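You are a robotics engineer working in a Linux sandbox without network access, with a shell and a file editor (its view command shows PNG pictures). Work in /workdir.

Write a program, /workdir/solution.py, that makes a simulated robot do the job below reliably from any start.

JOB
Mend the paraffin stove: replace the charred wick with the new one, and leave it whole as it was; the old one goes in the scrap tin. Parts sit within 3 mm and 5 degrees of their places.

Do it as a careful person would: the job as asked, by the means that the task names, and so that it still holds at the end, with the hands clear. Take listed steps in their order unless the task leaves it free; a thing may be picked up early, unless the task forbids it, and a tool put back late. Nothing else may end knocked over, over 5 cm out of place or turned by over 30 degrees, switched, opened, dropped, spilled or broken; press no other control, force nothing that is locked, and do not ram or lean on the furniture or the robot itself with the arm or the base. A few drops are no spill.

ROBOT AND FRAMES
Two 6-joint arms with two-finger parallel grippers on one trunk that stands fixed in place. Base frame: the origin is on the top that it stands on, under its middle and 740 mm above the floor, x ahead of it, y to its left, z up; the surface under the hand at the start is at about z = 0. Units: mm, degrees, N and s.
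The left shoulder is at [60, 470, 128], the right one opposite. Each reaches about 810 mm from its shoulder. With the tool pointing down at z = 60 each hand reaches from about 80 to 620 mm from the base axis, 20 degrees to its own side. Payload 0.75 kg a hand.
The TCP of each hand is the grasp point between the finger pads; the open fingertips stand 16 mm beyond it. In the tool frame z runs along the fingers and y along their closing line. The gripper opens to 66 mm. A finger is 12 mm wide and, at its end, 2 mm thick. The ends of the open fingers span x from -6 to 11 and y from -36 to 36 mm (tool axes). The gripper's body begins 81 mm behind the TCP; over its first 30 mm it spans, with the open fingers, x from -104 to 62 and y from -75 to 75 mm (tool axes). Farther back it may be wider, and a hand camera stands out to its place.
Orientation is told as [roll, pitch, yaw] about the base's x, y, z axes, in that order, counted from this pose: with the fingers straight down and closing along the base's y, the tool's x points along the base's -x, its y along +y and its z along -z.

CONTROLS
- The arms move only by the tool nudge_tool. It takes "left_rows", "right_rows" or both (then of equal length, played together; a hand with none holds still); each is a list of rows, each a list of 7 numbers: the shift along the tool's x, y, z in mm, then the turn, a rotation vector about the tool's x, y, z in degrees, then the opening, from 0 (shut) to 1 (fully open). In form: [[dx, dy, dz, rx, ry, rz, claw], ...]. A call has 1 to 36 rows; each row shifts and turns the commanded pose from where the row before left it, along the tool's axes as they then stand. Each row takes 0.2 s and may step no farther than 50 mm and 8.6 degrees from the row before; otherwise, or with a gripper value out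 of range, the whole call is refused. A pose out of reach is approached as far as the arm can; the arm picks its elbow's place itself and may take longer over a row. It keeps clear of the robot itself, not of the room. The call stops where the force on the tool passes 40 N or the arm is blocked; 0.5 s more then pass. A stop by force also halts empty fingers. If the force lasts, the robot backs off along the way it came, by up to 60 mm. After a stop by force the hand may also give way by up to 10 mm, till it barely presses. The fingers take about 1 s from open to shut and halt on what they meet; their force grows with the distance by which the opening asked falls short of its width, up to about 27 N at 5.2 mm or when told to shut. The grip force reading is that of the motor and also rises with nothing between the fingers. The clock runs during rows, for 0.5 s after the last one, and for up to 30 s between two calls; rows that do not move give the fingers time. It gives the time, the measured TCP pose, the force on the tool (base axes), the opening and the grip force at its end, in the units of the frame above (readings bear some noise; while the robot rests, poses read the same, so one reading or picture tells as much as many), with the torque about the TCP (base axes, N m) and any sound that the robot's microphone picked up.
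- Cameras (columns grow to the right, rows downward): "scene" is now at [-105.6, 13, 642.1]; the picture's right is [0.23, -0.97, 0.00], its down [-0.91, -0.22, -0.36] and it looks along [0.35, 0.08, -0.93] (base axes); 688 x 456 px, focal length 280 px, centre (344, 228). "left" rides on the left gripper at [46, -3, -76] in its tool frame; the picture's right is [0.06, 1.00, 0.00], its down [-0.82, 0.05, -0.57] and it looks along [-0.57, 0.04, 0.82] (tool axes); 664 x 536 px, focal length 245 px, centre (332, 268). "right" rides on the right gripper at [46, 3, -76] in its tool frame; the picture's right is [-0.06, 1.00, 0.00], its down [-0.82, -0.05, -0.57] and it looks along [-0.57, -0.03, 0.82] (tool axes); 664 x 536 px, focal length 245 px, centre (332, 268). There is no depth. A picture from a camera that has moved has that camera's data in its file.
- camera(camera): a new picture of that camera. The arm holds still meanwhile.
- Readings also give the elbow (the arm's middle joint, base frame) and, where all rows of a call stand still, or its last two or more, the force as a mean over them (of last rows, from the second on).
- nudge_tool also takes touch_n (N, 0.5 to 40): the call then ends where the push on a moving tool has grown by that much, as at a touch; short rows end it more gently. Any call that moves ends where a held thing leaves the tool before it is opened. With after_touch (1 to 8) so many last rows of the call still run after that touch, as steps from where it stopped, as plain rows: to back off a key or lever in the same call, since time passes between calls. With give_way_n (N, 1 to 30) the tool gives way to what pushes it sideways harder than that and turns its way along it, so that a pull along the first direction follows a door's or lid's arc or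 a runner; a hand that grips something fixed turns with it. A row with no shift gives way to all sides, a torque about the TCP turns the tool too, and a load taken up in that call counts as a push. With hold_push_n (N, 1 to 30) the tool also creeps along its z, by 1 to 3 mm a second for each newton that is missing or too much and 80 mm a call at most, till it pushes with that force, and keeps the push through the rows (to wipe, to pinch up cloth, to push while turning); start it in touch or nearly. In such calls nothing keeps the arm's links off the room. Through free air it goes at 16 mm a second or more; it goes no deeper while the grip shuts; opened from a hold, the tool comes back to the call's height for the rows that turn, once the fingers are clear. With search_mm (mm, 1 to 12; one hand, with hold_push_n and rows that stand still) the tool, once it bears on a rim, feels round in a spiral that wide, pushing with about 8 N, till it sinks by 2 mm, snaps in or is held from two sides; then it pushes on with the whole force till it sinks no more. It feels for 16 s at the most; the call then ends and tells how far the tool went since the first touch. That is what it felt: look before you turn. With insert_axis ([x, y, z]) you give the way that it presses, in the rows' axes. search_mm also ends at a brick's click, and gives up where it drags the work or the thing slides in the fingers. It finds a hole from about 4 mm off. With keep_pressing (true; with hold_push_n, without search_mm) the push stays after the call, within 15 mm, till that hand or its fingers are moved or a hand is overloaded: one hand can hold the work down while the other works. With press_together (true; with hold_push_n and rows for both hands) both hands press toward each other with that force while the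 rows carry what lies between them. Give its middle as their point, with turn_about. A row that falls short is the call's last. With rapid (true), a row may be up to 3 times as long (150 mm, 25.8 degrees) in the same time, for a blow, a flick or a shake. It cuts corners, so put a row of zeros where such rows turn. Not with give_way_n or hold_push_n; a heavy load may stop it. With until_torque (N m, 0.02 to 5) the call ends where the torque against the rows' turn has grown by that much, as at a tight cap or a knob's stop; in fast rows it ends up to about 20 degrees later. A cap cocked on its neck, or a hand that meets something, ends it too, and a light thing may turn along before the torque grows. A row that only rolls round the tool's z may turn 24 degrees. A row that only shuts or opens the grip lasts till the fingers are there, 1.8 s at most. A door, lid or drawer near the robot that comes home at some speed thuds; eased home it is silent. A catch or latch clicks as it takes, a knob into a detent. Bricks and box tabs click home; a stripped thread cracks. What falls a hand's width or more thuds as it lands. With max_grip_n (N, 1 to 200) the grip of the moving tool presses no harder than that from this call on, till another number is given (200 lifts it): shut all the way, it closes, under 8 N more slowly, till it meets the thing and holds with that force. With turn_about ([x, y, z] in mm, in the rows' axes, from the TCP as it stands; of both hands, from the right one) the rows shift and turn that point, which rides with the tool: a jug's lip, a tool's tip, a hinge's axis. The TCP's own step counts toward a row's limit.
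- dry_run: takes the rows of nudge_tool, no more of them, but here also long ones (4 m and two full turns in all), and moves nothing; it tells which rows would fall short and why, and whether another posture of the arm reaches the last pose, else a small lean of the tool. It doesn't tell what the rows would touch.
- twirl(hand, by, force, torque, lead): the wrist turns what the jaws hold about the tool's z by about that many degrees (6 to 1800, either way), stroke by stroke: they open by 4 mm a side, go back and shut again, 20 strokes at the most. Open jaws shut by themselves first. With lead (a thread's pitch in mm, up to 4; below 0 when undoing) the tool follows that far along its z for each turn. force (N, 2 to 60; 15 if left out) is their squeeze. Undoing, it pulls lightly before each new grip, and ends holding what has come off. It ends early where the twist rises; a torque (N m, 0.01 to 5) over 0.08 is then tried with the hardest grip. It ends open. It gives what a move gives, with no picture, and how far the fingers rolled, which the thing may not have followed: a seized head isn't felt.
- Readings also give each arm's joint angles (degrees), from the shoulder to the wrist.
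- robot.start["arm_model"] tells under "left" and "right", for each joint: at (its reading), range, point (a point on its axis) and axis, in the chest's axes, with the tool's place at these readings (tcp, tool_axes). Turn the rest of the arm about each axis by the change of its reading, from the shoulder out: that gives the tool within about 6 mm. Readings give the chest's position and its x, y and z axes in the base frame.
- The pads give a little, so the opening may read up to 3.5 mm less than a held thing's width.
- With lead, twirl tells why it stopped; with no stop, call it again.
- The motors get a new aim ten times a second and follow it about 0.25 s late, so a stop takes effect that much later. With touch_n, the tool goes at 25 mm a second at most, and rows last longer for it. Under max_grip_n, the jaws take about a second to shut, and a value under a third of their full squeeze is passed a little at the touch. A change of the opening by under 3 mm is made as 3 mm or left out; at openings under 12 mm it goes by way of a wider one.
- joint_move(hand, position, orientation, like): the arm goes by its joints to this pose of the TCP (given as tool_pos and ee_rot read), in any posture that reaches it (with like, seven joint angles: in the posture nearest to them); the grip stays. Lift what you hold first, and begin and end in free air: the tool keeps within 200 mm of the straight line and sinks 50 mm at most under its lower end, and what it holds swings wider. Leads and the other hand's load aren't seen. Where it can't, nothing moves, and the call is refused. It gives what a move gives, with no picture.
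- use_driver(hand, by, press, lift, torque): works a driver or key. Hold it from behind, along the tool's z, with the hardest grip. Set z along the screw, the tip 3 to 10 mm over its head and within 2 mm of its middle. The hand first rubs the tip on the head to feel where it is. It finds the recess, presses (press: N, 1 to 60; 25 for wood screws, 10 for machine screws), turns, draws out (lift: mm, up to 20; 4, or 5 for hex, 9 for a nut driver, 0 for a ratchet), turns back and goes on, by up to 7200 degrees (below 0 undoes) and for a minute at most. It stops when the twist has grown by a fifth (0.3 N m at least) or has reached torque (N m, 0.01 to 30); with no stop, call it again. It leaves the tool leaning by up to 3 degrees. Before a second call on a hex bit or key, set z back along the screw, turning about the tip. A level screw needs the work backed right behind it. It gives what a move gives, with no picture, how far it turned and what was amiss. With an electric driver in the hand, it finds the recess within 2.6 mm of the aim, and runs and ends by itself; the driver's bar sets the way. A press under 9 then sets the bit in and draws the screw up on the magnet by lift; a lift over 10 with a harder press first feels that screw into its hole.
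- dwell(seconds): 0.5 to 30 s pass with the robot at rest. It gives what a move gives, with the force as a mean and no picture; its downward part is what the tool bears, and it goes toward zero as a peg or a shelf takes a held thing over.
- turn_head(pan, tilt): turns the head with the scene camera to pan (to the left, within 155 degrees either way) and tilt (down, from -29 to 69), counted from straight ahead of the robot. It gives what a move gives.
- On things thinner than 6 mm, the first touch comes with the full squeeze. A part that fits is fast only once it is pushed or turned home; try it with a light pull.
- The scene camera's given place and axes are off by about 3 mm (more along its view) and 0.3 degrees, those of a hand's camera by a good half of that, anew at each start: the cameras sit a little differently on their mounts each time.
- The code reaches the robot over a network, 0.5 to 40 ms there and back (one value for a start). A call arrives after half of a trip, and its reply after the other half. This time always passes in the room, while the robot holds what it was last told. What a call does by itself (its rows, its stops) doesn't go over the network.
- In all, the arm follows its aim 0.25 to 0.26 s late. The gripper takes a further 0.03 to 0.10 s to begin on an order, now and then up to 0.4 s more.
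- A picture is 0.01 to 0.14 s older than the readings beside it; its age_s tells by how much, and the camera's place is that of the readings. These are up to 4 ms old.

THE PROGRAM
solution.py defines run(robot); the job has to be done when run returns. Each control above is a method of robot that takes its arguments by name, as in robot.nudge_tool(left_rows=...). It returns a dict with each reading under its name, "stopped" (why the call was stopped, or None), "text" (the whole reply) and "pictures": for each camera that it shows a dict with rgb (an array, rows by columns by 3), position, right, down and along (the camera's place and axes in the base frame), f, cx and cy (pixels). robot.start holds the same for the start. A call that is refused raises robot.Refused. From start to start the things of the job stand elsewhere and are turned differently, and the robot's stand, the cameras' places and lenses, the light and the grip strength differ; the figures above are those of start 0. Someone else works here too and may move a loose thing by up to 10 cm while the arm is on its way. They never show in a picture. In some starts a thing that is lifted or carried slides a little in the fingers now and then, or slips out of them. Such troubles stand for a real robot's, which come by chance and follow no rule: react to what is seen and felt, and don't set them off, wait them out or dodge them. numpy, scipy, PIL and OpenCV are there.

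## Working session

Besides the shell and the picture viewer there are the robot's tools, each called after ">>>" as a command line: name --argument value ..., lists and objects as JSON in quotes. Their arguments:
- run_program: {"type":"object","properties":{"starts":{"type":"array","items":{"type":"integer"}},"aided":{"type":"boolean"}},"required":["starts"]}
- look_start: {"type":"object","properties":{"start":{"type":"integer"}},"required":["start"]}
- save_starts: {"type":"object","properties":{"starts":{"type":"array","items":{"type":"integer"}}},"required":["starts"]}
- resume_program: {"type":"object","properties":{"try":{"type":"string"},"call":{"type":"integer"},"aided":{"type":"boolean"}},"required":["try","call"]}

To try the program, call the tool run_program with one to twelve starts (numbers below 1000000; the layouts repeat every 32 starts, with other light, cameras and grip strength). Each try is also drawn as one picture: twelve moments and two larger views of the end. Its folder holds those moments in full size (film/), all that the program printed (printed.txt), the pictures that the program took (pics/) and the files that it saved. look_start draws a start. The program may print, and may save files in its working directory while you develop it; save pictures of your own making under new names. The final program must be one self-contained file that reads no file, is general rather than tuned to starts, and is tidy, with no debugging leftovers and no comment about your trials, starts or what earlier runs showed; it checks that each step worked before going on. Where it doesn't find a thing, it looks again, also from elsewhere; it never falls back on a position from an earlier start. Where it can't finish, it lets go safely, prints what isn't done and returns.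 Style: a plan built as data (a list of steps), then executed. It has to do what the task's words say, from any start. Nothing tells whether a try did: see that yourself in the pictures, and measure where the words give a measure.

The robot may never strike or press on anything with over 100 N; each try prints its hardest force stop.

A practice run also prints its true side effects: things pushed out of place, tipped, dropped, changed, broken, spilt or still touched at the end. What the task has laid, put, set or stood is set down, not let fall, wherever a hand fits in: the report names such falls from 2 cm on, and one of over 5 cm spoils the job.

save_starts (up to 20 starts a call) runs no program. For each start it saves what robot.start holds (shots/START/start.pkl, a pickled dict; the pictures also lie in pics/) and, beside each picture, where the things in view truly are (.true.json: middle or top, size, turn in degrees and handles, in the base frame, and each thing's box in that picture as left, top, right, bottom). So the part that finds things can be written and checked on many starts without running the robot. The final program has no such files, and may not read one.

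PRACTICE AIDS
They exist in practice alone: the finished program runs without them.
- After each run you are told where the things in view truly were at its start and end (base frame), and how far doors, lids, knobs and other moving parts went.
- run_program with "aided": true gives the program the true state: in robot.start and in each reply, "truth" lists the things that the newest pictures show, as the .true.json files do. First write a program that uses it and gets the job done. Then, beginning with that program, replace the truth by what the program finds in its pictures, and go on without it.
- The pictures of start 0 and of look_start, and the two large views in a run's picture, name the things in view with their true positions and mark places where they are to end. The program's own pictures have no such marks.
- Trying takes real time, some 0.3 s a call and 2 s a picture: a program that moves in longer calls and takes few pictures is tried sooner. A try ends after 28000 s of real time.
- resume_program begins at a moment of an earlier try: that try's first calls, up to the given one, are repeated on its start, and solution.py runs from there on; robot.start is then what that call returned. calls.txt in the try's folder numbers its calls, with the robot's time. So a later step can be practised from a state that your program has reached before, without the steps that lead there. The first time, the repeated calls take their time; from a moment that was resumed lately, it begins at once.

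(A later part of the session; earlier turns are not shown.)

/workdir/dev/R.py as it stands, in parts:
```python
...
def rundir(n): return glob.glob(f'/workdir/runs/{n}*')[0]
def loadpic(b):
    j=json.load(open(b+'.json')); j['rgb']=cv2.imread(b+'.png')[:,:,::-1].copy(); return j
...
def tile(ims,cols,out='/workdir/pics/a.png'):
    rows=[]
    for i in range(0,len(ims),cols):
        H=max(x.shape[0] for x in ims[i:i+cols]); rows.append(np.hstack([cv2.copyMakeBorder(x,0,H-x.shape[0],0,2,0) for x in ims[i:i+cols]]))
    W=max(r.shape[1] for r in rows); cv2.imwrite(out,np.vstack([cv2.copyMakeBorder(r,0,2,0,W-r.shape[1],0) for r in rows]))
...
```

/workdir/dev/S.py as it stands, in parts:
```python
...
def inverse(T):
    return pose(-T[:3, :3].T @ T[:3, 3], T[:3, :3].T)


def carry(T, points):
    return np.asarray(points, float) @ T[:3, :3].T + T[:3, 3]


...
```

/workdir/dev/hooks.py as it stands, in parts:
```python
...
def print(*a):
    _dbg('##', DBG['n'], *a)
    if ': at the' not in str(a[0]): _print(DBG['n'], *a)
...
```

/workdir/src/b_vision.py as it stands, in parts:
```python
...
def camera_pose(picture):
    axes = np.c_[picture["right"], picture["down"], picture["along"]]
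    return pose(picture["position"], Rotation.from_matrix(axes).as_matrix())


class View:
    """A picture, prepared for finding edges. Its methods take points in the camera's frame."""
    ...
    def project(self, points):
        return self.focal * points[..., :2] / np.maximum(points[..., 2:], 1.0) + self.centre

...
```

>>> run_program --starts '[6154,13330,14355,15380,16405,17430,18455,19480,20506,21531,22556,23581]'

```text
start 6154: the program ran to its end; ended at 911 s after 683 calls; force stops 0; side effects: none; picture: runs/029_start6154/film.png
truly, at the start (base frame, mm): new wick middle [39.0, 288.0, 26.0], turned -133.0 degrees; flame spreader middle [170.0, 100.0, 204.0], turned -90.0 degrees; stove drum middle [170.0, 100.0, 158.0], turned -90.0 degrees; pan support middle [170.0, 100.0, 249.0], turned -90.0 degrees; stove scrap top [76.0, -143.0, 4.0], turned -50.0 degrees; leaflet middle [426.0, 427.0, 133.0], turned -99.0 degrees; paraffin stove middle [170.0, 91.0, 58.0], turned -90.0 degrees
truly, at the end (base frame, mm): flame spreader middle [170.0, 101.0, 204.0], turned -90.0 degrees; stove drum middle [171.0, 99.0, 158.0], turned -88.0 degrees; pan support middle [171.0, 99.0, 249.0], turned -91.0 degrees; charred wick middle [74.0, -143.0, 30.0], turned -50.0 degrees; stove scrap top [76.0, -142.0, 4.0], turned -50.0 degrees; leaflet middle [426.0, 427.0, 133.0], turned -99.0 degrees

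start 13330: the program ran to its end; ended at 956 s after 673 calls; force stops 0; side effects: none; picture: runs/029_start13330/film.png
truly, at the start (base frame, mm): new wick middle [9.0, 291.0, 26.0], turned -138.0 degrees; flame spreader middle [170.0, 100.0, 204.0], turned -90.0 degrees; stove drum middle [170.0, 100.0, 158.0], turned -90.0 degrees; pan support middle [170.0, 100.0, 249.0], turned -90.0 degrees; stove scrap top [117.0, -297.0, 4.0], turned -104.0 degrees; leaflet middle [394.0, 464.0, 133.0], turned -88.0 degrees; scrap tin middle [117.0, -297.0, 15.0], turned -104.0 degrees
truly, at the end (base frame, mm): flame spreader middle [172.0, 98.0, 204.0], turned -91.0 degrees; stove drum middle [170.0, 98.0, 158.0], turned -90.0 degrees; pan support middle [172.0, 98.0, 249.0], turned -90.0 degrees; charred wick middle [122.0, -298.0, 30.0], turned 4.0 degrees; stove scrap top [117.0, -297.0, 4.0], turned -104.0 degrees; leaflet middle [394.0, 464.0, 133.0], turned -88.0 degrees; scrap tin middle [117.0, -297.0, 15.0], turned -104.0 degrees

start 14355: the program ran to its end; ended at 844 s after 629 calls; force stops 0; side effects: none; picture: runs/029_start14355/film.png
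truly, at the start (base frame, mm): new wick middle [187.0, 262.0, 26.0], turned 176.0 degrees; flame spreader middle [170.0, 100.0, 204.0], turned -90.0 degrees; stove drum middle [170.0, 100.0, 158.0], turned -90.0 degrees; pan support middle [170.0, 100.0, 249.0], turned -90.0 degrees; stove scrap top [50.0, -246.0, 4.0], turned -123.0 degrees; leaflet middle [455.0, 497.0, 133.0], turned -90.0 degrees; paraffin stove middle [170.0, 91.0, 58.0], turned -90.0 degrees
truly, at the end (base frame, mm): flame spreader middle [171.0, 100.0, 204.0], turned -90.0 degrees; stove drum middle [172.0, 98.0, 158.0], turned -90.0 degrees; pan support middle [172.0, 98.0, 249.0], turned -90.0 degrees; charred wick middle [50.0, -246.0, 30.0], turned -31.0 degrees; stove scrap top [50.0, -245.0, 4.0], turned -123.0 degrees; leaflet middle [455.0, 497.0, 133.0], turned -90.0 degrees; scrap tin middle [50.0, -245.0, 15.0], turned -123.0 degrees
329 collar: it isn't in its place

start 15380: the program ran to its end; ended at 827 s after 636 calls; force stops 0; side effects: none; picture: runs/029_start15380/film.png
truly, at the start (base frame, mm): new wick middle [177.0, 205.0, 26.0], turned 154.0 degrees; flame spreader middle [170.0, 0.0, 204.0], turned -90.0 degrees; stove drum middle [170.0, 0.0, 158.0], turned -90.0 degrees; pan support middle [170.0, 0.0, 249.0], turned -90.0 degrees; stove scrap top [112.0, -239.0, 4.0], turned -75.0 degrees; leaflet middle [402.0, 396.0, 133.0], turned -97.0 degrees; scrap tin middle [112.0, -239.0, 15.0], turned -75.0 degrees
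truly, at the end (base frame, mm): flame spreader middle [171.0, 0.0, 204.0], turned -90.0 degrees; stove drum middle [171.0, -1.0, 158.0], turned -87.0 degrees; pan support middle [170.0, -1.0, 249.0], turned -91.0 degrees; charred wick middle [109.0, -238.0, 30.0], turned -109.0 degrees; leaflet middle [402.0, 396.0, 133.0], turned -97.0 degrees; scrap tin middle [112.0, -239.0, 15.0], turned -75.0 degrees
230    !! call 230 stopped: stopped in row 3 (right hand): the held thing left the tool; the commanded pose is now the measured one
230 collar: the right hand was stopped: stopped in row 3 (right hand): the held thing left the tool; the commanded pose is now the measured one
232 the collar has slipped out

start 16405: the program ran to its end; ended at 936 s after 690 calls; force stops 0; side effects: none; picture: runs/029_start16405/film.png
truly, at the start (base frame, mm): new wick middle [31.0, 258.0, 26.0], turned -79.0 degrees; flame spreader middle [170.0, 100.0, 204.0], turned -90.0 degrees; stove drum middle [170.0, 100.0, 158.0], turned -90.0 degrees; pan support middle [170.0, 100.0, 249.0], turned -90.0 degrees; stove scrap top [157.0, -179.0, 4.0], turned -75.0 degrees; leaflet middle [426.0, 513.0, 133.0], turned -92.0 degrees; paraffin stove middle [170.0, 91.0, 58.0], turned -90.0 degrees
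truly, at the end (base frame, mm): flame spreader middle [170.0, 99.0, 204.0], turned -93.0 degrees; stove drum middle [170.0, 100.0, 158.0], turned -91.0 degrees; pan support middle [170.0, 100.0, 249.0], turned -90.0 degrees; charred wick middle [156.0, -177.0, 30.0], turned -118.0 degrees; stove scrap top [158.0, -175.0, 4.0], turned -75.0 degrees; leaflet middle [426.0, 513.0, 133.0], turned -92.0 degrees; scrap tin middle [158.0, -175.0, 15.0], turned -75.0 degrees

start 17430: the program ran to its end; ended at 843 s after 645 calls; force stops 0; side effects: none; picture: runs/029_start17430/film.png
truly, at the start (base frame, mm): new wick middle [115.0, 296.0, 26.0], turned -136.0 degrees; flame spreader middle [170.0, 100.0, 204.0], turned -90.0 degrees; stove drum middle [170.0, 100.0, 158.0], turned -90.0 degrees; pan support middle [170.0, 100.0, 249.0], turned -90.0 degrees; stove scrap top [170.0, -220.0, 4.0], turned -116.0 degrees; leaflet middle [476.0, 344.0, 133.0], turned -101.0 degrees; scrap tin middle [170.0, -220.0, 15.0], turned -116.0 degrees; paraffin stove middle [170.0, 91.0, 58.0], turned -90.0 degrees
truly, at the end (base frame, mm): flame spreader middle [170.0, 100.0, 204.0], turned -90.0 degrees; stove drum middle [170.0, 102.0, 158.0], turned -90.0 degrees; pan support middle [169.0, 101.0, 249.0], turned -89.0 degrees; charred wick middle [172.0, -218.0, 30.0], turned -72.0 degrees; stove scrap top [170.0, -219.0, 4.0], turned -116.0 degrees; leaflet middle [476.0, 344.0, 133.0], turned -101.0 degrees; scrap tin middle [170.0, -219.0, 15.0], turned -116.0 degrees

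start 18455: the program ran to its end; ended at 914 s after 687 calls; force stops 0; side effects: none; picture: runs/029_start18455/film.png
truly, at the start (base frame, mm): new wick middle [88.0, 301.0, 26.0], turned 138.0 degrees; flame spreader middle [170.0, 100.0, 204.0], turned -90.0 degrees; stove drum middle [170.0, 100.0, 158.0], turned -90.0 degrees; pan support middle [170.0, 100.0, 249.0], turned -90.0 degrees; stove scrap top [141.0, -276.0, 4.0], turned -89.0 degrees; leaflet middle [457.0, 312.0, 133.0], turned -82.0 degrees; scrap tin middle [141.0, -276.0, 15.0], turned -89.0 degrees; paraffin stove middle [170.0, 91.0, 58.0], turned -90.0 degrees
truly, at the end (base frame, mm): flame spreader middle [170.0, 98.0, 204.0], turned -90.0 degrees; stove drum middle [170.0, 100.0, 158.0], turned -89.0 degrees; pan support middle [171.0, 99.0, 249.0], turned -91.0 degrees; charred wick middle [140.0, -277.0, 30.0], turned -149.0 degrees; stove scrap top [141.0, -275.0, 4.0], turned -88.0 degrees; leaflet middle [457.0, 312.0, 133.0], turned -82.0 degrees; scrap tin middle [141.0, -275.0, 15.0], turned -88.0 degrees

start 19480: the program ran to its end; ended at 908 s after 689 calls; force stops 0; side effects: none; picture: runs/029_start19480/film.png
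truly, at the start (base frame, mm): new wick middle [92.0, 251.0, 26.0], turned -85.0 degrees; flame spreader middle [170.0, 100.0, 204.0], turned -90.0 degrees; stove drum middle [170.0, 100.0, 158.0], turned -90.0 degrees; pan support middle [170.0, 100.0, 249.0], turned -90.0 degrees; stove scrap top [101.0, -241.0, 4.0], turned -84.0 degrees; leaflet middle [473.0, 448.0, 133.0], turned -103.0 degrees; paraffin stove middle [170.0, 91.0, 58.0], turned -90.0 degrees; scrap tin middle [101.0, -241.0, 15.0], turned -84.0 degrees
truly, at the end (base frame, mm): flame spreader middle [170.0, 98.0, 204.0], turned -90.0 degrees; stove drum middle [171.0, 98.0, 158.0], turned -92.0 degrees; pan support middle [172.0, 98.0, 249.0], turned -90.0 degrees; charred wick middle [103.0, -234.0, 30.0], turned -84.0 degrees; stove scrap top [102.0, -238.0, 4.0], turned -84.0 degrees; leaflet middle [473.0, 448.0, 133.0], turned -103.0 degrees; scrap tin middle [102.0, -238.0, 15.0], turned -84.0 degrees
443 outer flame tube: it isn't in its place

start 20506: the program ran to its end; ended at 933 s after 705 calls; force stops 0; side effects: none; picture: runs/029_start20506/film.png
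truly, at the start (base frame, mm): new wick middle [5.0, 171.0, 26.0], turned -158.0 degrees; flame spreader middle [170.0, 0.0, 204.0], turned -90.0 degrees; stove drum middle [170.0, 0.0, 158.0], turned -90.0 degrees; pan support middle [170.0, 0.0, 249.0], turned -90.0 degrees; stove scrap top [147.0, -235.0, 4.0], turned -102.0 degrees; leaflet middle [420.0, 301.0, 133.0], turned -99.0 degrees; scrap tin middle [147.0, -235.0, 15.0], turned -102.0 degrees
truly, at the end (base frame, mm): flame spreader middle [169.0, 0.0, 204.0], turned -92.0 degrees; stove drum middle [170.0, -1.0, 158.0], turned -71.0 degrees; pan support middle [170.0, 0.0, 249.0], turned -90.0 degrees; charred wick middle [148.0, -232.0, 30.0], turned -72.0 degrees; stove scrap top [148.0, -234.0, 4.0], turned -102.0 degrees; leaflet middle [420.0, 301.0, 133.0], turned -99.0 degrees; scrap tin middle [148.0, -234.0, 15.0], turned -102.0 degrees
570    !! call 570 stopped: stopped in row 6 (left hand): the held thing left the tool; the commanded pose is now the measured one
570 drum: the left hand was stopped: stopped in row 6 (left hand): the held thing left the tool; the commanded pose is now the measured one
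572 the drum has slipped out

start 21531: the program ran to its end; ended at 991 s after 736 calls; force stops 0; side effects: none; picture: runs/029_start21531/film.png
truly, at the start (base frame, mm): new wick middle [17.0, 204.0, 26.0], turned -109.0 degrees; flame spreader middle [170.0, 100.0, 204.0], turned -90.0 degrees; stove drum middle [170.0, 100.0, 158.0], turned -90.0 degrees; pan support middle [170.0, 100.0, 249.0], turned -90.0 degrees; stove scrap top [145.0, -133.0, 4.0], turned -83.0 degrees; leaflet middle [439.0, 409.0, 133.0], turned -94.0 degrees; paraffin stove middle [170.0, 91.0, 58.0], turned -90.0 degrees
truly, at the end (base frame, mm): flame spreader middle [170.0, 98.0, 204.0], turned -90.0 degrees; stove drum middle [171.0, 99.0, 158.0], turned -88.0 degrees; pan support middle [171.0, 100.0, 249.0], turned -90.0 degrees; charred wick middle [145.0, -130.0, 30.0], turned -113.0 degrees; stove scrap top [145.0, -133.0, 4.0], turned -83.0 degrees; leaflet middle [439.0, 409.0, 133.0], turned -94.0 degrees
159    !! call 159 stopped: stopped in row 3 (right hand): the held thing left the tool; the commanded pose is now the measured one
159 outer flame tube: the right hand was stopped: stopped in row 3 (right hand): the held thing left the tool; the commanded pose is now the measured one
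160    !! call 160 stopped: stopped in row 1 (right hand): the held thing left the tool; the commanded pose is now the measured one
160 outer flame tube: the right hand was stopped: stopped in row 1 (right hand): the held thing left the tool; the commanded pose is now the measured one
162 the outer flame tube has slipped out
388    !! call 388 stopped: stopped in row 7 (right hand): the held thing left the tool; the commanded pose is now the measured one
388 collar: the right hand was stopped: stopped in row 7 (right hand): the held thing left the tool; the commanded pose is now the measured one
390 the collar has slipped out
687    !! call 687 stopped: stopped in row 6 (right hand): the held thing left the tool; the commanded pose is now the measured one
687 pan support: the right hand was stopped: stopped in row 6 (right hand): the held thing left the tool; the commanded pose is now the measured one
689 the pan support has slipped out

start 22556: the program ran to its end; ended at 1121 s after 837 calls; force stops 0; side effects: none; picture: runs/029_start22556/film.png
truly, at the start (base frame, mm): new wick middle [136.0, 258.0, 26.0], turned 86.0 degrees; flame spreader middle [170.0, 100.0, 204.0], turned -90.0 degrees; stove drum middle [170.0, 100.0, 158.0], turned -90.0 degrees; pan support middle [170.0, 100.0, 249.0], turned -90.0 degrees; stove scrap top [36.0, -216.0, 4.0], turned -75.0 degrees; leaflet middle [471.0, 417.0, 133.0], turned -81.0 degrees; paraffin stove middle [170.0, 91.0, 58.0], turned -90.0 degrees
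truly, at the end (base frame, mm): flame spreader middle [171.0, 101.0, 204.0], turned -112.0 degrees; stove drum middle [170.0, 101.0, 158.0], turned -76.0 degrees; pan support middle [169.0, 101.0, 249.0], turned -91.0 degrees; charred wick middle [35.0, -219.0, 30.0], turned -93.0 degrees; stove scrap top [36.0, -215.0, 4.0], turned -75.0 degrees; leaflet middle [471.0, 417.0, 133.0], turned -81.0 degrees
71    !! call 71 stopped: stopped in row 3 (left hand): the held thing left the tool; the commanded pose is now the measured one
71 drum: the left hand was stopped: stopped in row 3 (left hand): the held thing left the tool; the commanded pose is now the measured one
73 the drum has slipped out
626    !! call 626 stopped: stopped in row 14 (right hand): the held thing left the tool; the commanded pose is now the measured one
626    !! call 626 heard: thud
626 flame spreader: the right hand was stopped: stopped in row 14 (right hand): the held thing left the tool; the commanded pose is now the measured one
628 the flame spreader has slipped out

start 23581: the program ran to its end; ended at 934 s after 705 calls; force stops 0; side effects: none; picture: runs/029_start23581/film.png
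truly, at the start (base frame, mm): new wick middle [67.0, 229.0, 26.0], turned 128.0 degrees; flame spreader middle [170.0, 50.0, 204.0], turned -90.0 degrees; stove drum middle [170.0, 50.0, 158.0], turned -90.0 degrees; pan support middle [170.0, 50.0, 249.0], turned -90.0 degrees; stove scrap top [59.0, -203.0, 4.0], turned -92.0 degrees; leaflet middle [377.0, 395.0, 133.0], turned -97.0 degrees; paraffin stove middle [170.0, 41.0, 58.0], turned -90.0 degrees
truly, at the end (base frame, mm): flame spreader middle [171.0, 48.0, 204.0], turned -90.0 degrees; stove drum middle [172.0, 49.0, 158.0], turned -90.0 degrees; pan support middle [171.0, 49.0, 249.0], turned -90.0 degrees; charred wick middle [60.0, -202.0, 30.0], turned -77.0 degrees; stove scrap top [59.0, -203.0, 4.0], turned -92.0 degrees; leaflet middle [377.0, 395.0, 133.0], turned -97.0 degrees; scrap tin middle [59.0, -203.0, 15.0], turned -92.0 degrees
256 collar: the charred wick comes along with it
```

>>> run_program --starts '[30014,31039,32064,33089,34114,35139,36164,37189,38214,39239,40264,41289]'

```text
start 30014: the program ran to its end; ended at 977 s after 710 calls; force stops 0; side effects: none; picture: runs/030_start30014/film.png
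truly, at the start (base frame, mm): new wick middle [2.0, 312.0, 26.0], turned -117.0 degrees; flame spreader middle [170.0, 100.0, 204.0], turned -90.0 degrees; stove drum middle [170.0, 100.0, 158.0], turned -90.0 degrees; pan support middle [170.0, 100.0, 249.0], turned -90.0 degrees; stove scrap top [76.0, -218.0, 4.0], turned -64.0 degrees; leaflet middle [411.0, 462.0, 133.0], turned -108.0 degrees
truly, at the end (base frame, mm): flame spreader middle [170.0, 99.0, 204.0], turned -93.0 degrees; stove drum middle [171.0, 99.0, 158.0], turned -86.0 degrees; pan support middle [171.0, 99.0, 249.0], turned -90.0 degrees; charred wick middle [75.0, -223.0, 30.0], turned -78.0 degrees; stove scrap top [76.0, -218.0, 4.0], turned -64.0 degrees; leaflet middle [411.0, 462.0, 133.0], turned -108.0 degrees; scrap tin middle [76.0, -218.0, 15.0], turned -64.0 degrees

start 31039: the program ran to its end; ended at 955 s after 689 calls; force stops 0; side effects: none; picture: runs/030_start31039/film.png
truly, at the start (base frame, mm): new wick middle [105.0, 263.0, 26.0], turned -99.0 degrees; flame spreader middle [170.0, 50.0, 204.0], turned -90.0 degrees; stove drum middle [170.0, 50.0, 158.0], turned -90.0 degrees; pan support middle [170.0, 50.0, 249.0], turned -90.0 degrees; stove scrap top [135.0, -208.0, 4.0], turned -108.0 degrees; leaflet middle [397.0, 326.0, 133.0], turned -91.0 degrees; scrap tin middle [135.0, -208.0, 15.0], turned -108.0 degrees; paraffin stove middle [170.0, 41.0, 58.0], turned -90.0 degrees
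truly, at the end (base frame, mm): flame spreader middle [171.0, 46.0, 204.0], turned -90.0 degrees; stove drum middle [170.0, 48.0, 158.0], turned -88.0 degrees; pan support middle [171.0, 48.0, 249.0], turned -90.0 degrees; charred wick middle [137.0, -205.0, 30.0], turned -62.0 degrees; stove scrap top [135.0, -208.0, 4.0], turned -108.0 degrees; leaflet middle [397.0, 326.0, 133.0], turned -91.0 degrees; scrap tin middle [135.0, -208.0, 15.0], turned -108.0 degrees

start 32064: the program ran to its end; ended at 892 s after 667 calls; force stops 0; side effects: none; picture: runs/030_start32064/film.png
truly, at the start (base frame, mm): new wick middle [126.0, 292.0, 26.0], turned 65.0 degrees; flame spreader middle [170.0, 100.0, 204.0], turned -90.0 degrees; stove drum middle [170.0, 100.0, 158.0], turned -90.0 degrees; pan support middle [170.0, 100.0, 249.0], turned -90.0 degrees; stove scrap top [121.0, -244.0, 4.0], turned -124.0 degrees; leaflet middle [466.0, 497.0, 133.0], turned -95.0 degrees; paraffin stove middle [170.0, 91.0, 58.0], turned -90.0 degrees; scrap tin middle [121.0, -244.0, 15.0], turned -124.0 degrees
truly, at the end (base frame, mm): flame spreader middle [171.0, 101.0, 204.0], turned -90.0 degrees; stove drum middle [171.0, 101.0, 158.0], turned -91.0 degrees; pan support middle [170.0, 102.0, 249.0], turned -91.0 degrees; charred wick middle [123.0, -244.0, 30.0], turned -47.0 degrees; stove scrap top [121.0, -244.0, 4.0], turned -124.0 degrees; leaflet middle [466.0, 497.0, 133.0], turned -95.0 degrees; scrap tin middle [121.0, -244.0, 15.0], turned -124.0 degrees

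start 33089: the program ran to its end; ended at 1017 s after 653 calls; force stops 0; side effects: none; picture: runs/030_start33089/film.png
truly, at the start (base frame, mm): new wick middle [156.0, 242.0, 26.0], turned 136.0 degrees; flame spreader middle [170.0, 50.0, 204.0], turned -90.0 degrees; stove drum middle [170.0, 50.0, 158.0], turned -90.0 degrees; pan support middle [170.0, 50.0, 249.0], turned -90.0 degrees; stove scrap top [29.0, -195.0, 4.0], turned -68.0 degrees; leaflet middle [463.0, 246.0, 133.0], turned -91.0 degrees; paraffin stove middle [170.0, 41.0, 58.0], turned -90.0 degrees
truly, at the end (base frame, mm): wick collar middle [172.0, 47.0, 100.0], turned -90.0 degrees; inner flame tube middle [172.0, 48.0, 156.0], turned -89.0 degrees; outer flame tube middle [172.0, 48.0, 145.0], turned -89.0 degrees; flame spreader middle [291.0, -122.0, 16.0], turned -7.0 degrees; stove drum middle [406.0, 605.0, 86.0], turned -2.0 degrees; pan support middle [492.0, -132.0, 17.0], turned -105.0 degrees; charred wick middle [29.0, -193.0, 30.0], turned -96.0 degrees; stove scrap top [29.0, -193.0, 4.0], turned -68.0 degrees; leaflet middle [463.0, 246.0, 133.0], turned -91.0 degrees
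513    !! call 513 stopped: stopped in row 5 (right hand): the held thing left the tool; the commanded pose is now the measured one
513 flame spreader: the right hand was stopped: stopped in row 5 (right hand): the held thing left the tool; the commanded pose is now the measured one
515 the flame spreader has slipped out
533 flame spreader: it is nowhere to be seen
548 flame spreader: it is nowhere to be seen
563 flame spreader: it is nowhere to be seen
578 flame spreader: it is nowhere to be seen
593 flame spreader: it is nowhere to be seen
608 flame spreader: it is nowhere to be seen
623 flame spreader: it is nowhere to be seen
638 flame spreader: it is nowhere to be seen
653 flame spreader: it is nowhere to be seen
653 stopped: the flame spreader doesn't get to the stove
653 not done: flame spreader to the stove; drum to the stove; pan support to the stove

start 34114: the program ran to its end; ended at 883 s after 653 calls; force stops 0; side effects: none; picture: runs/030_start34114/film.png
truly, at the start (base frame, mm): new wick middle [2.0, 251.0, 26.0], turned 83.0 degrees; flame spreader middle [170.0, 100.0, 204.0], turned -90.0 degrees; stove drum middle [170.0, 100.0, 158.0], turned -90.0 degrees; pan support middle [170.0, 100.0, 249.0], turned -90.0 degrees; stove scrap top [70.0, -158.0, 4.0], turned -98.0 degrees; leaflet middle [452.0, 446.0, 133.0], turned -71.0 degrees; paraffin stove middle [170.0, 91.0, 58.0], turned -90.0 degrees
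truly, at the end (base frame, mm): flame spreader middle [172.0, 100.0, 204.0], turned -90.0 degrees; stove drum middle [170.0, 99.0, 158.0], turned -89.0 degrees; pan support middle [170.0, 100.0, 249.0], turned -91.0 degrees; charred wick middle [71.0, -153.0, 30.0], turned -98.0 degrees; stove scrap top [70.0, -156.0, 4.0], turned -98.0 degrees; leaflet middle [452.0, 446.0, 133.0], turned -71.0 degrees

start 35139: the program ran to its end; ended at 900 s after 700 calls; force stops 0; side effects: none; picture: runs/030_start35139/film.png
truly, at the start (base frame, mm): new wick middle [35.0, 255.0, 26.0], turned -141.0 degrees; flame spreader middle [170.0, 0.0, 204.0], turned -90.0 degrees; stove drum middle [170.0, 0.0, 158.0], turned -90.0 degrees; pan support middle [170.0, 0.0, 249.0], turned -90.0 degrees; stove scrap top [81.0, -226.0, 4.0], turned -78.0 degrees; leaflet middle [501.0, 213.0, 133.0], turned -85.0 degrees
truly, at the end (base frame, mm): flame spreader middle [170.0, 0.0, 204.0], turned -90.0 degrees; stove drum middle [170.0, 0.0, 158.0], turned -87.0 degrees; pan support middle [170.0, 0.0, 249.0], turned -90.0 degrees; charred wick middle [80.0, -225.0, 30.0], turned -78.0 degrees; leaflet middle [501.0, 213.0, 133.0], turned -85.0 degrees; scrap tin middle [81.0, -226.0, 15.0], turned -78.0 degrees

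start 36164: the program ran to its end; ended at 857 s after 603 calls; force stops 0; side effects: none; picture: runs/030_start36164/film.png
truly, at the start (base frame, mm): new wick middle [163.0, 335.0, 26.0], turned -128.0 degrees; flame spreader middle [170.0, 100.0, 204.0], turned -90.0 degrees; stove drum middle [170.0, 100.0, 158.0], turned -90.0 degrees; pan support middle [170.0, 100.0, 249.0], turned -90.0 degrees; stove scrap top [161.0, -265.0, 4.0], turned -73.0 degrees; leaflet middle [451.0, 387.0, 133.0], turned -72.0 degrees; scrap tin middle [161.0, -265.0, 15.0], turned -73.0 degrees; paraffin stove middle [170.0, 91.0, 58.0], turned -90.0 degrees
truly, at the end (base frame, mm): flame spreader middle [170.0, 100.0, 204.0], turned -90.0 degrees; stove drum middle [171.0, 101.0, 158.0], turned -88.0 degrees; pan support middle [171.0, 100.0, 249.0], turned -89.0 degrees; charred wick middle [160.0, -258.0, 30.0], turned -60.0 degrees; leaflet middle [451.0, 387.0, 133.0], turned -72.0 degrees; scrap tin middle [162.0, -264.0, 15.0], turned -73.0 degrees

start 37189: the program ran to its end; ended at 1022 s after 714 calls; force stops 0; side effects: none; picture: runs/030_start37189/film.png
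truly, at the start (base frame, mm): new wick middle [99.0, 265.0, 26.0], turned -70.0 degrees; flame spreader middle [170.0, 100.0, 204.0], turned -90.0 degrees; stove drum middle [170.0, 100.0, 158.0], turned -90.0 degrees; pan support middle [170.0, 100.0, 249.0], turned -90.0 degrees; stove scrap top [21.0, -281.0, 4.0], turned -79.0 degrees; leaflet middle [464.0, 300.0, 133.0], turned -100.0 degrees; paraffin stove middle [170.0, 91.0, 58.0], turned -90.0 degrees
truly, at the end (base frame, mm): flame spreader middle [171.0, 98.0, 204.0], turned -90.0 degrees; stove drum middle [172.0, 99.0, 158.0], turned -87.0 degrees; pan support middle [171.0, 99.0, 249.0], turned -90.0 degrees; charred wick middle [21.0, -284.0, 30.0], turned 40.0 degrees; stove scrap top [21.0, -281.0, 4.0], turned -79.0 degrees; leaflet middle [464.0, 300.0, 133.0], turned -100.0 degrees; scrap tin middle [21.0, -281.0, 15.0], turned -79.0 degrees
255 collar: the charred wick comes along with it
301 collar: the charred wick comes along with it

start 38214: the program ran to its end; ended at 994 s after 713 calls; force stops 0; side effects: none; picture: runs/030_start38214/film.png
truly, at the start (base frame, mm): new wick middle [109.0, 280.0, 26.0], turned 131.0 degrees; flame spreader middle [170.0, 100.0, 204.0], turned -90.0 degrees; stove drum middle [170.0, 100.0, 158.0], turned -90.0 degrees; pan support middle [170.0, 100.0, 249.0], turned -90.0 degrees; stove scrap top [37.0, -252.0, 4.0], turned -120.0 degrees; leaflet middle [409.0, 424.0, 133.0], turned -95.0 degrees; paraffin stove middle [170.0, 91.0, 58.0], turned -90.0 degrees
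truly, at the end (base frame, mm): flame spreader middle [171.0, 100.0, 204.0], turned -90.0 degrees; stove drum middle [171.0, 100.0, 158.0], turned -86.0 degrees; pan support middle [170.0, 100.0, 249.0], turned -90.0 degrees; charred wick middle [36.0, -251.0, 30.0], turned -120.0 degrees; leaflet middle [409.0, 424.0, 133.0], turned -95.0 degrees; scrap tin middle [37.0, -252.0, 15.0], turned -120.0 degrees
299 new wick: it isn't in its place

start 39239: the program ran to its end; ended at 880 s after 672 calls; force stops 0; side effects: none; picture: runs/030_start39239/film.png
truly, at the start (base frame, mm): new wick middle [200.0, 203.0, 26.0], turned 82.0 degrees; flame spreader middle [170.0, 0.0, 204.0], turned -90.0 degrees; stove drum middle [170.0, 0.0, 158.0], turned -90.0 degrees; pan support middle [170.0, 0.0, 249.0], turned -90.0 degrees; stove scrap top [83.0, -262.0, 4.0], turned -52.0 degrees; leaflet middle [455.0, 323.0, 133.0], turned -74.0 degrees; scrap tin middle [83.0, -262.0, 15.0], turned -52.0 degrees
truly, at the end (base frame, mm): flame spreader middle [170.0, -2.0, 204.0], turned -90.0 degrees; stove drum middle [171.0, -1.0, 158.0], turned -87.0 degrees; pan support middle [170.0, -2.0, 249.0], turned -91.0 degrees; charred wick middle [85.0, -258.0, 30.0], turned -22.0 degrees; stove scrap top [83.0, -261.0, 4.0], turned -52.0 degrees; leaflet middle [455.0, 323.0, 133.0], turned -74.0 degrees; scrap tin middle [83.0, -261.0, 15.0], turned -52.0 degrees
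515 flame spreader: it isn't in its place

start 40264: the program ran to its end; ended at 968 s after 706 calls; force stops 0; side effects: none; picture: runs/030_start40264/film.png
truly, at the start (base frame, mm): new wick middle [13.0, 307.0, 26.0], turned 23.0 degrees; flame spreader middle [170.0, 50.0, 204.0], turned -90.0 degrees; stove drum middle [170.0, 50.0, 158.0], turned -90.0 degrees; pan support middle [170.0, 50.0, 249.0], turned -90.0 degrees; stove scrap top [42.0, -258.0, 4.0], turned -77.0 degrees; leaflet middle [457.0, 367.0, 133.0], turned -108.0 degrees; paraffin stove middle [170.0, 41.0, 58.0], turned -90.0 degrees
truly, at the end (base frame, mm): flame spreader middle [172.0, 48.0, 204.0], turned -93.0 degrees; stove drum middle [171.0, 47.0, 158.0], turned -89.0 degrees; pan support middle [171.0, 47.0, 249.0], turned -90.0 degrees; charred wick middle [44.0, -256.0, 30.0], turned -121.0 degrees; stove scrap top [42.0, -257.0, 4.0], turned -77.0 degrees; leaflet middle [457.0, 367.0, 133.0], turned -108.0 degrees; scrap tin middle [42.0, -257.0, 15.0], turned -77.0 degrees

start 41289: the program ran to its end; ended at 963 s after 750 calls; force stops 0; side effects: none; picture: runs/030_start41289/film.png
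truly, at the start (base frame, mm): new wick middle [205.0, 190.0, 26.0], turned 94.0 degrees; flame spreader middle [170.0, 50.0, 204.0], turned -90.0 degrees; stove drum middle [170.0, 50.0, 158.0], turned -90.0 degrees; pan support middle [170.0, 50.0, 249.0], turned -90.0 degrees; stove scrap top [60.0, -248.0, 4.0], turned -126.0 degrees; leaflet middle [459.0, 354.0, 133.0], turned -76.0 degrees; paraffin stove middle [170.0, 41.0, 58.0], turned -90.0 degrees
truly, at the end (base frame, mm): flame spreader middle [171.0, 50.0, 204.0], turned -90.0 degrees; stove drum middle [171.0, 50.0, 158.0], turned -91.0 degrees; pan support middle [171.0, 51.0, 249.0], turned -91.0 degrees; charred wick middle [59.0, -244.0, 30.0], turned -125.0 degrees; stove scrap top [60.0, -248.0, 4.0], turned -126.0 degrees; leaflet middle [459.0, 354.0, 133.0], turned -76.0 degrees; scrap tin middle [60.0, -248.0, 15.0], turned -126.0 degrees
```

```bash
cd /workdir; sed -n '/== [0-9]* flame spreader->stove/,$p' runs/030_start33089/debug.txt | cut -c1-200 | head -50; ls runs/030_start33089/film; ls runs/030_start33089/pics | grep png | tail -75 | head -22 | tr '\n' ' '
```

```text
== 499 flame spreader->stove right cost 1.4 lean 25 az 6 -3 from [330. -99.  -0.] goal [171.   47.3 187. ] yaw 0
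   499-500 r travel  pad [328.8 -96.6  69.5] lag [-1.5  2.6  1.5] F [0. 0. 4.] gap 31.0
        m270 (501, 'right') SPR sc 0.82 seen 1.00 sur 0.9 rot 0.2 d [1.37 0.21 2.32]
        m271 (501, 'right') SPR sc 0.82 seen 1.00 sur 0.0 rot 0.1 d [-0.   -0.03  0.09]
   501-502 r settle  pad [329.5 -97.5  47.5] lag [0. 0. 0.] F [1. 1. 6.] gap 31.0
        m272 (503, 'right') SPR sc 0.82 seen 1.00 sur 0.6 rot 0.0 d [ 0.56  0.15 -0.91]
        m273 (503, 'right') SPR sc 0.82 seen 1.00 sur 0.0 rot 0.0 d [-0.    0.02 -0.03]
   503-506 r creep True pad [330.  -96.8  24.2] lag [-0.7  1.9 -0.8] F [-5. -7.  1.] gap 31.0
        m274 (507, 'right') SPR sc 0.80 seen 0.84 sur 0.2 rot 0.0 d [-0.26  0.39  0.27]
   507-508 r set_gap  pad [330.3 -96.5  23.6] lag [ 0.6  0.5 -0.4] F [-6. -8.  1.] gap 12.7
   508-511 r slide True pad [330.5 -96.5  44.4] lag [ 1.1 -1.1 -1.1] F [ 2.  2. -7.] gap 12.7 load [330.4 -97.3  20.8] tilt [-0.1 -0. ] yaw -15
        m275 (512, 'right') SPR sc 0.87 seen 0.69 sur 0.0 rot 0.2 d [0.07 0.16 0.07]
   511-512 r sight_load  pad [330.5 -96.6  44.4] lag [ 1.1 -1.1 -1.1] F [ 2.  2. -7.] gap 12.7 load [330.4 -97.2  20.9] tilt [-0.4 -0. ] yaw -15
## 513    !! call 513 stopped: stopped in row 5 (right hand): the held thing left the tool; the commanded pose is now the measured one
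## 513 flame spreader: the right hand was stopped: stopped in row 5 (right hand): the held thing left the tool; the commanded pose is now the measured one
   513-514 r relax  pad [329.5 -89.6 122.9] lag [ 0.5 -0.5  0. ] F [ 3.  6. -0.] gap 0.0 load [329.3 -90.3  99.5] tilt [-0.1 -0. ] yaw -14
## 515 the flame spreader has slipped out
   515-516 r set_gap  pad [329.7 -89.6 122.7] lag [ 0.8 -0.5 -0.2] F [5. 7. 0.] gap 31.0
        m276 (517, 'right') SPR sc 0.10 seen 0.66 sur 6.8 rot 0.1 d [  4.7  -10.58 -17.8 ]
   517-518 r set_gap  pad [329.8 -89.8 122.7] lag [ 0.8 -0.5 -0.2] F [ 5.  7. -0.] gap 31.0
   518-519 r travel  pad [ 247.1 -423.6  335.3] lag [-3.9 -4.  -4.2] F [ 2.  1. -4.] gap 31.0
        m277 (520, 'scene') TAN+OUT+COL sc 0.72 seen 0.94 sur 2.1 rot 0.1 d [2.79 1.32 3.75]
        m278 (520, 'scene') LEA sc 0.81 seen 1.00 sur 3.1 rot 0.8 d [-0.74 -0.36  5.62]
        m279 (520, 'scene') TIN+CHA sc 0.62 seen 1.00 sur 0.6 rot 0.2 d [-1.89  0.04  1.72]
        m280 (520, 'scene') DRU sc 0.73 seen 0.60 sur 1.6 rot 0.0 d [-0.85  4.21  0.71]
        m281 (520, 'scene') SUP sc 0.68 seen 1.00 sur 2.2 rot 0.6 d [-4.26  2.09  1.72]
        m282 (521, 'scene') SPR sc 0.31 seen 1.00 sur 0.3 rot 0.0 d [ 1.12  1.58 -0.11]
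        m283 (523, 'scene') SPR sc 0.27 seen 1.00 sur 0.0 rot 0.0 d [ 0.48 -0.32 -0.26]
        m284 (525, 'scene') SPR sc 0.28 seen 1.00 sur 0.4 rot 0.0 d [1.69 1.52 0.07]
        m285 (527, 'scene') SPR sc 0.33 seen 1.00 sur 0.6 rot 0.0 d [0.16 2.73 0.56]
   527-528 l travel  pad [281.8   9.9 275. ] lag [ 0.2  0.2 -4.5] F [ -7.  14. -10.] gap 62.8
        m286 (529, 'left') SPR sc 0.33 seen 1.00 sur 21.8 rot 1.0 d [-38.7    9.01   8.53]
        m287 (529, 'left') SPR sc 0.15 seen 1.00 sur 0.0 rot 0.0 d [ 0.57 -0.09  0.01]
   529-530 l travel  pad [251.1 420.5 338.3] lag [ 0.1  0.9 -1.2] F [3. 0. 4.] gap 62.8
   530-531 r travel  pad [ 265.3 -181.2  281.5] lag [-0.3 -0.4  2. ] F [-4. -6. -7.] gap 31.0
        m288 (532, 'right') SPR sc 0.34 seen 1.00 sur 25.8 rot 0.8 d [  0.64 -29.24 -32.1 ]
        m289 (532, 'right') SPR sc 0.15 seen 1.00 sur 0.1 rot 0.0 d [ 1.07 -0.35 -0.14]
   532-533 r travel  pad [ 250.1 -417.5  340.3] lag [-1.   2.1  0.9] F [2. 0. 0.] gap 31.0
## 533 flame spreader: it is nowhere to be seen
        m290 (535, 'scene') TAN+OUT+COL sc 0.71 seen 0.94 sur 2.3 rot 0.1 d [2.85 1.45 3.92]
        m291 (535, 'scene') LEA sc 0.82 seen 1.00 sur 3.2 rot 0.8 d [-0.77 -0.38  5.74]
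        m292 (535, 'scene') TIN+CHA sc 0.61 seen 1.00 sur 0.7 rot 0.1 d [-2.12  0.29  1.98]
        m293 (535, 'scene') DRU sc 0.73 seen 0.62 sur 1.7 rot 0.0 d [-0.8   4.37  0.65]
        m294 (535, 'scene') SUP sc 0.70 seen 1.00 sur 2.4 rot 0.4 d [-4.52  2.28  1.81]
        m295 (536, 'scene') SPR sc 0.28 seen 1.00 sur 0.2 rot 0.0 d [-0.05  1.49  0.02]
        m296 (538, 'scene') SPR sc 0.31 seen 1.00 sur 0.0 rot 0.0 d [ 0.29 -0.28 -0.16]
        m297 (540, 'scene') SPR sc 0.31 seen 1.00 sur 0.3 rot 0.0 d [1.66 1.17 0.02]
        m298 (542, 'scene') SPR sc 0.29 seen 1.00 sur 0.5 rot 0.0 d [1.5  2.09 0.3 ]
   542-543 l travel  pad [282.8   8.4 270.2] lag [ 1.3 -1.3 -9.2] F [-6. 14. -9.] gap 62.8
        m299 (544, 'left') SPR sc 0.36 seen 1.00 sur 21.6 rot 0.9 d [-38.09   9.53   9.51]
00_0s.png
01_154s.png
02_421s.png
03_681s.png
04_766s.png
05_808s.png
06_844s.png
07_884s.png
08_946s.png
09_958s.png
10_988s.png
11_1017s.png
511_right.png 516_right.png 519_right.png 525_right.png 529_right.png 537_right.png 538_scene.png 540_right.png 542_right.png 546_right.png 551_right.png 556_right.png 559_scene.png 560_scene.png 562_scene.png 564_scene.png 566_scene.png 568_left.png 571_right.png 574_scene.png 575_scene.png 577_scene.png 
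```

View /workdir/runs/030_start33089/film.png

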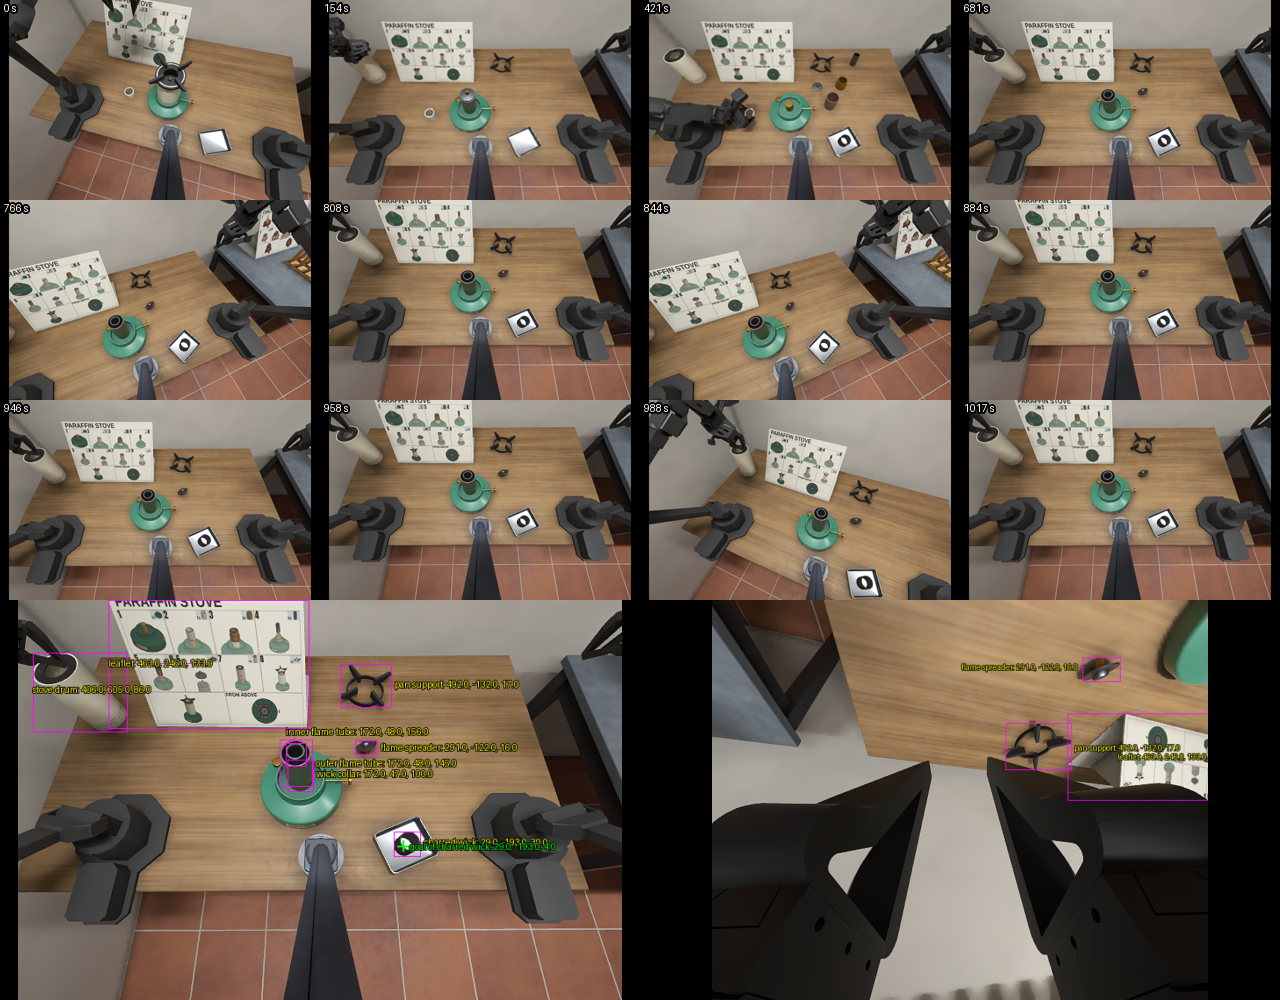

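```bash
cd /workdir/dev && python3 - <<'E'
from R import *
d=rundir('030_start33089'); ims=[]
for n in ('556_right','559_scene','568_left','571_right'):
    p=loadpic(f'{d}/pics/{n}'); v=View(p); cam=camera_pose(p)
    u=v.project(carry(inverse(cam),[291,-122,16])).round().astype(int); r=40 if 'scene' in n else 80
    im=cv2.copyMakeBorder(p['rgb'][:,:,::-1],r,r,r,r,0)[u[1]:u[1]+2*r,u[0]:u[0]+2*r]
    ims.append(cv2.resize(im,(400,400),interpolation=cv2.INTER_CUBIC) if im.size else np.zeros((400,400,3),np.uint8)); print(n,u)
tile(ims,4)
E
```

```text
556_right [337 -58]
559_scene [395 209]
568_left [292 184]
571_right [331 118]
```

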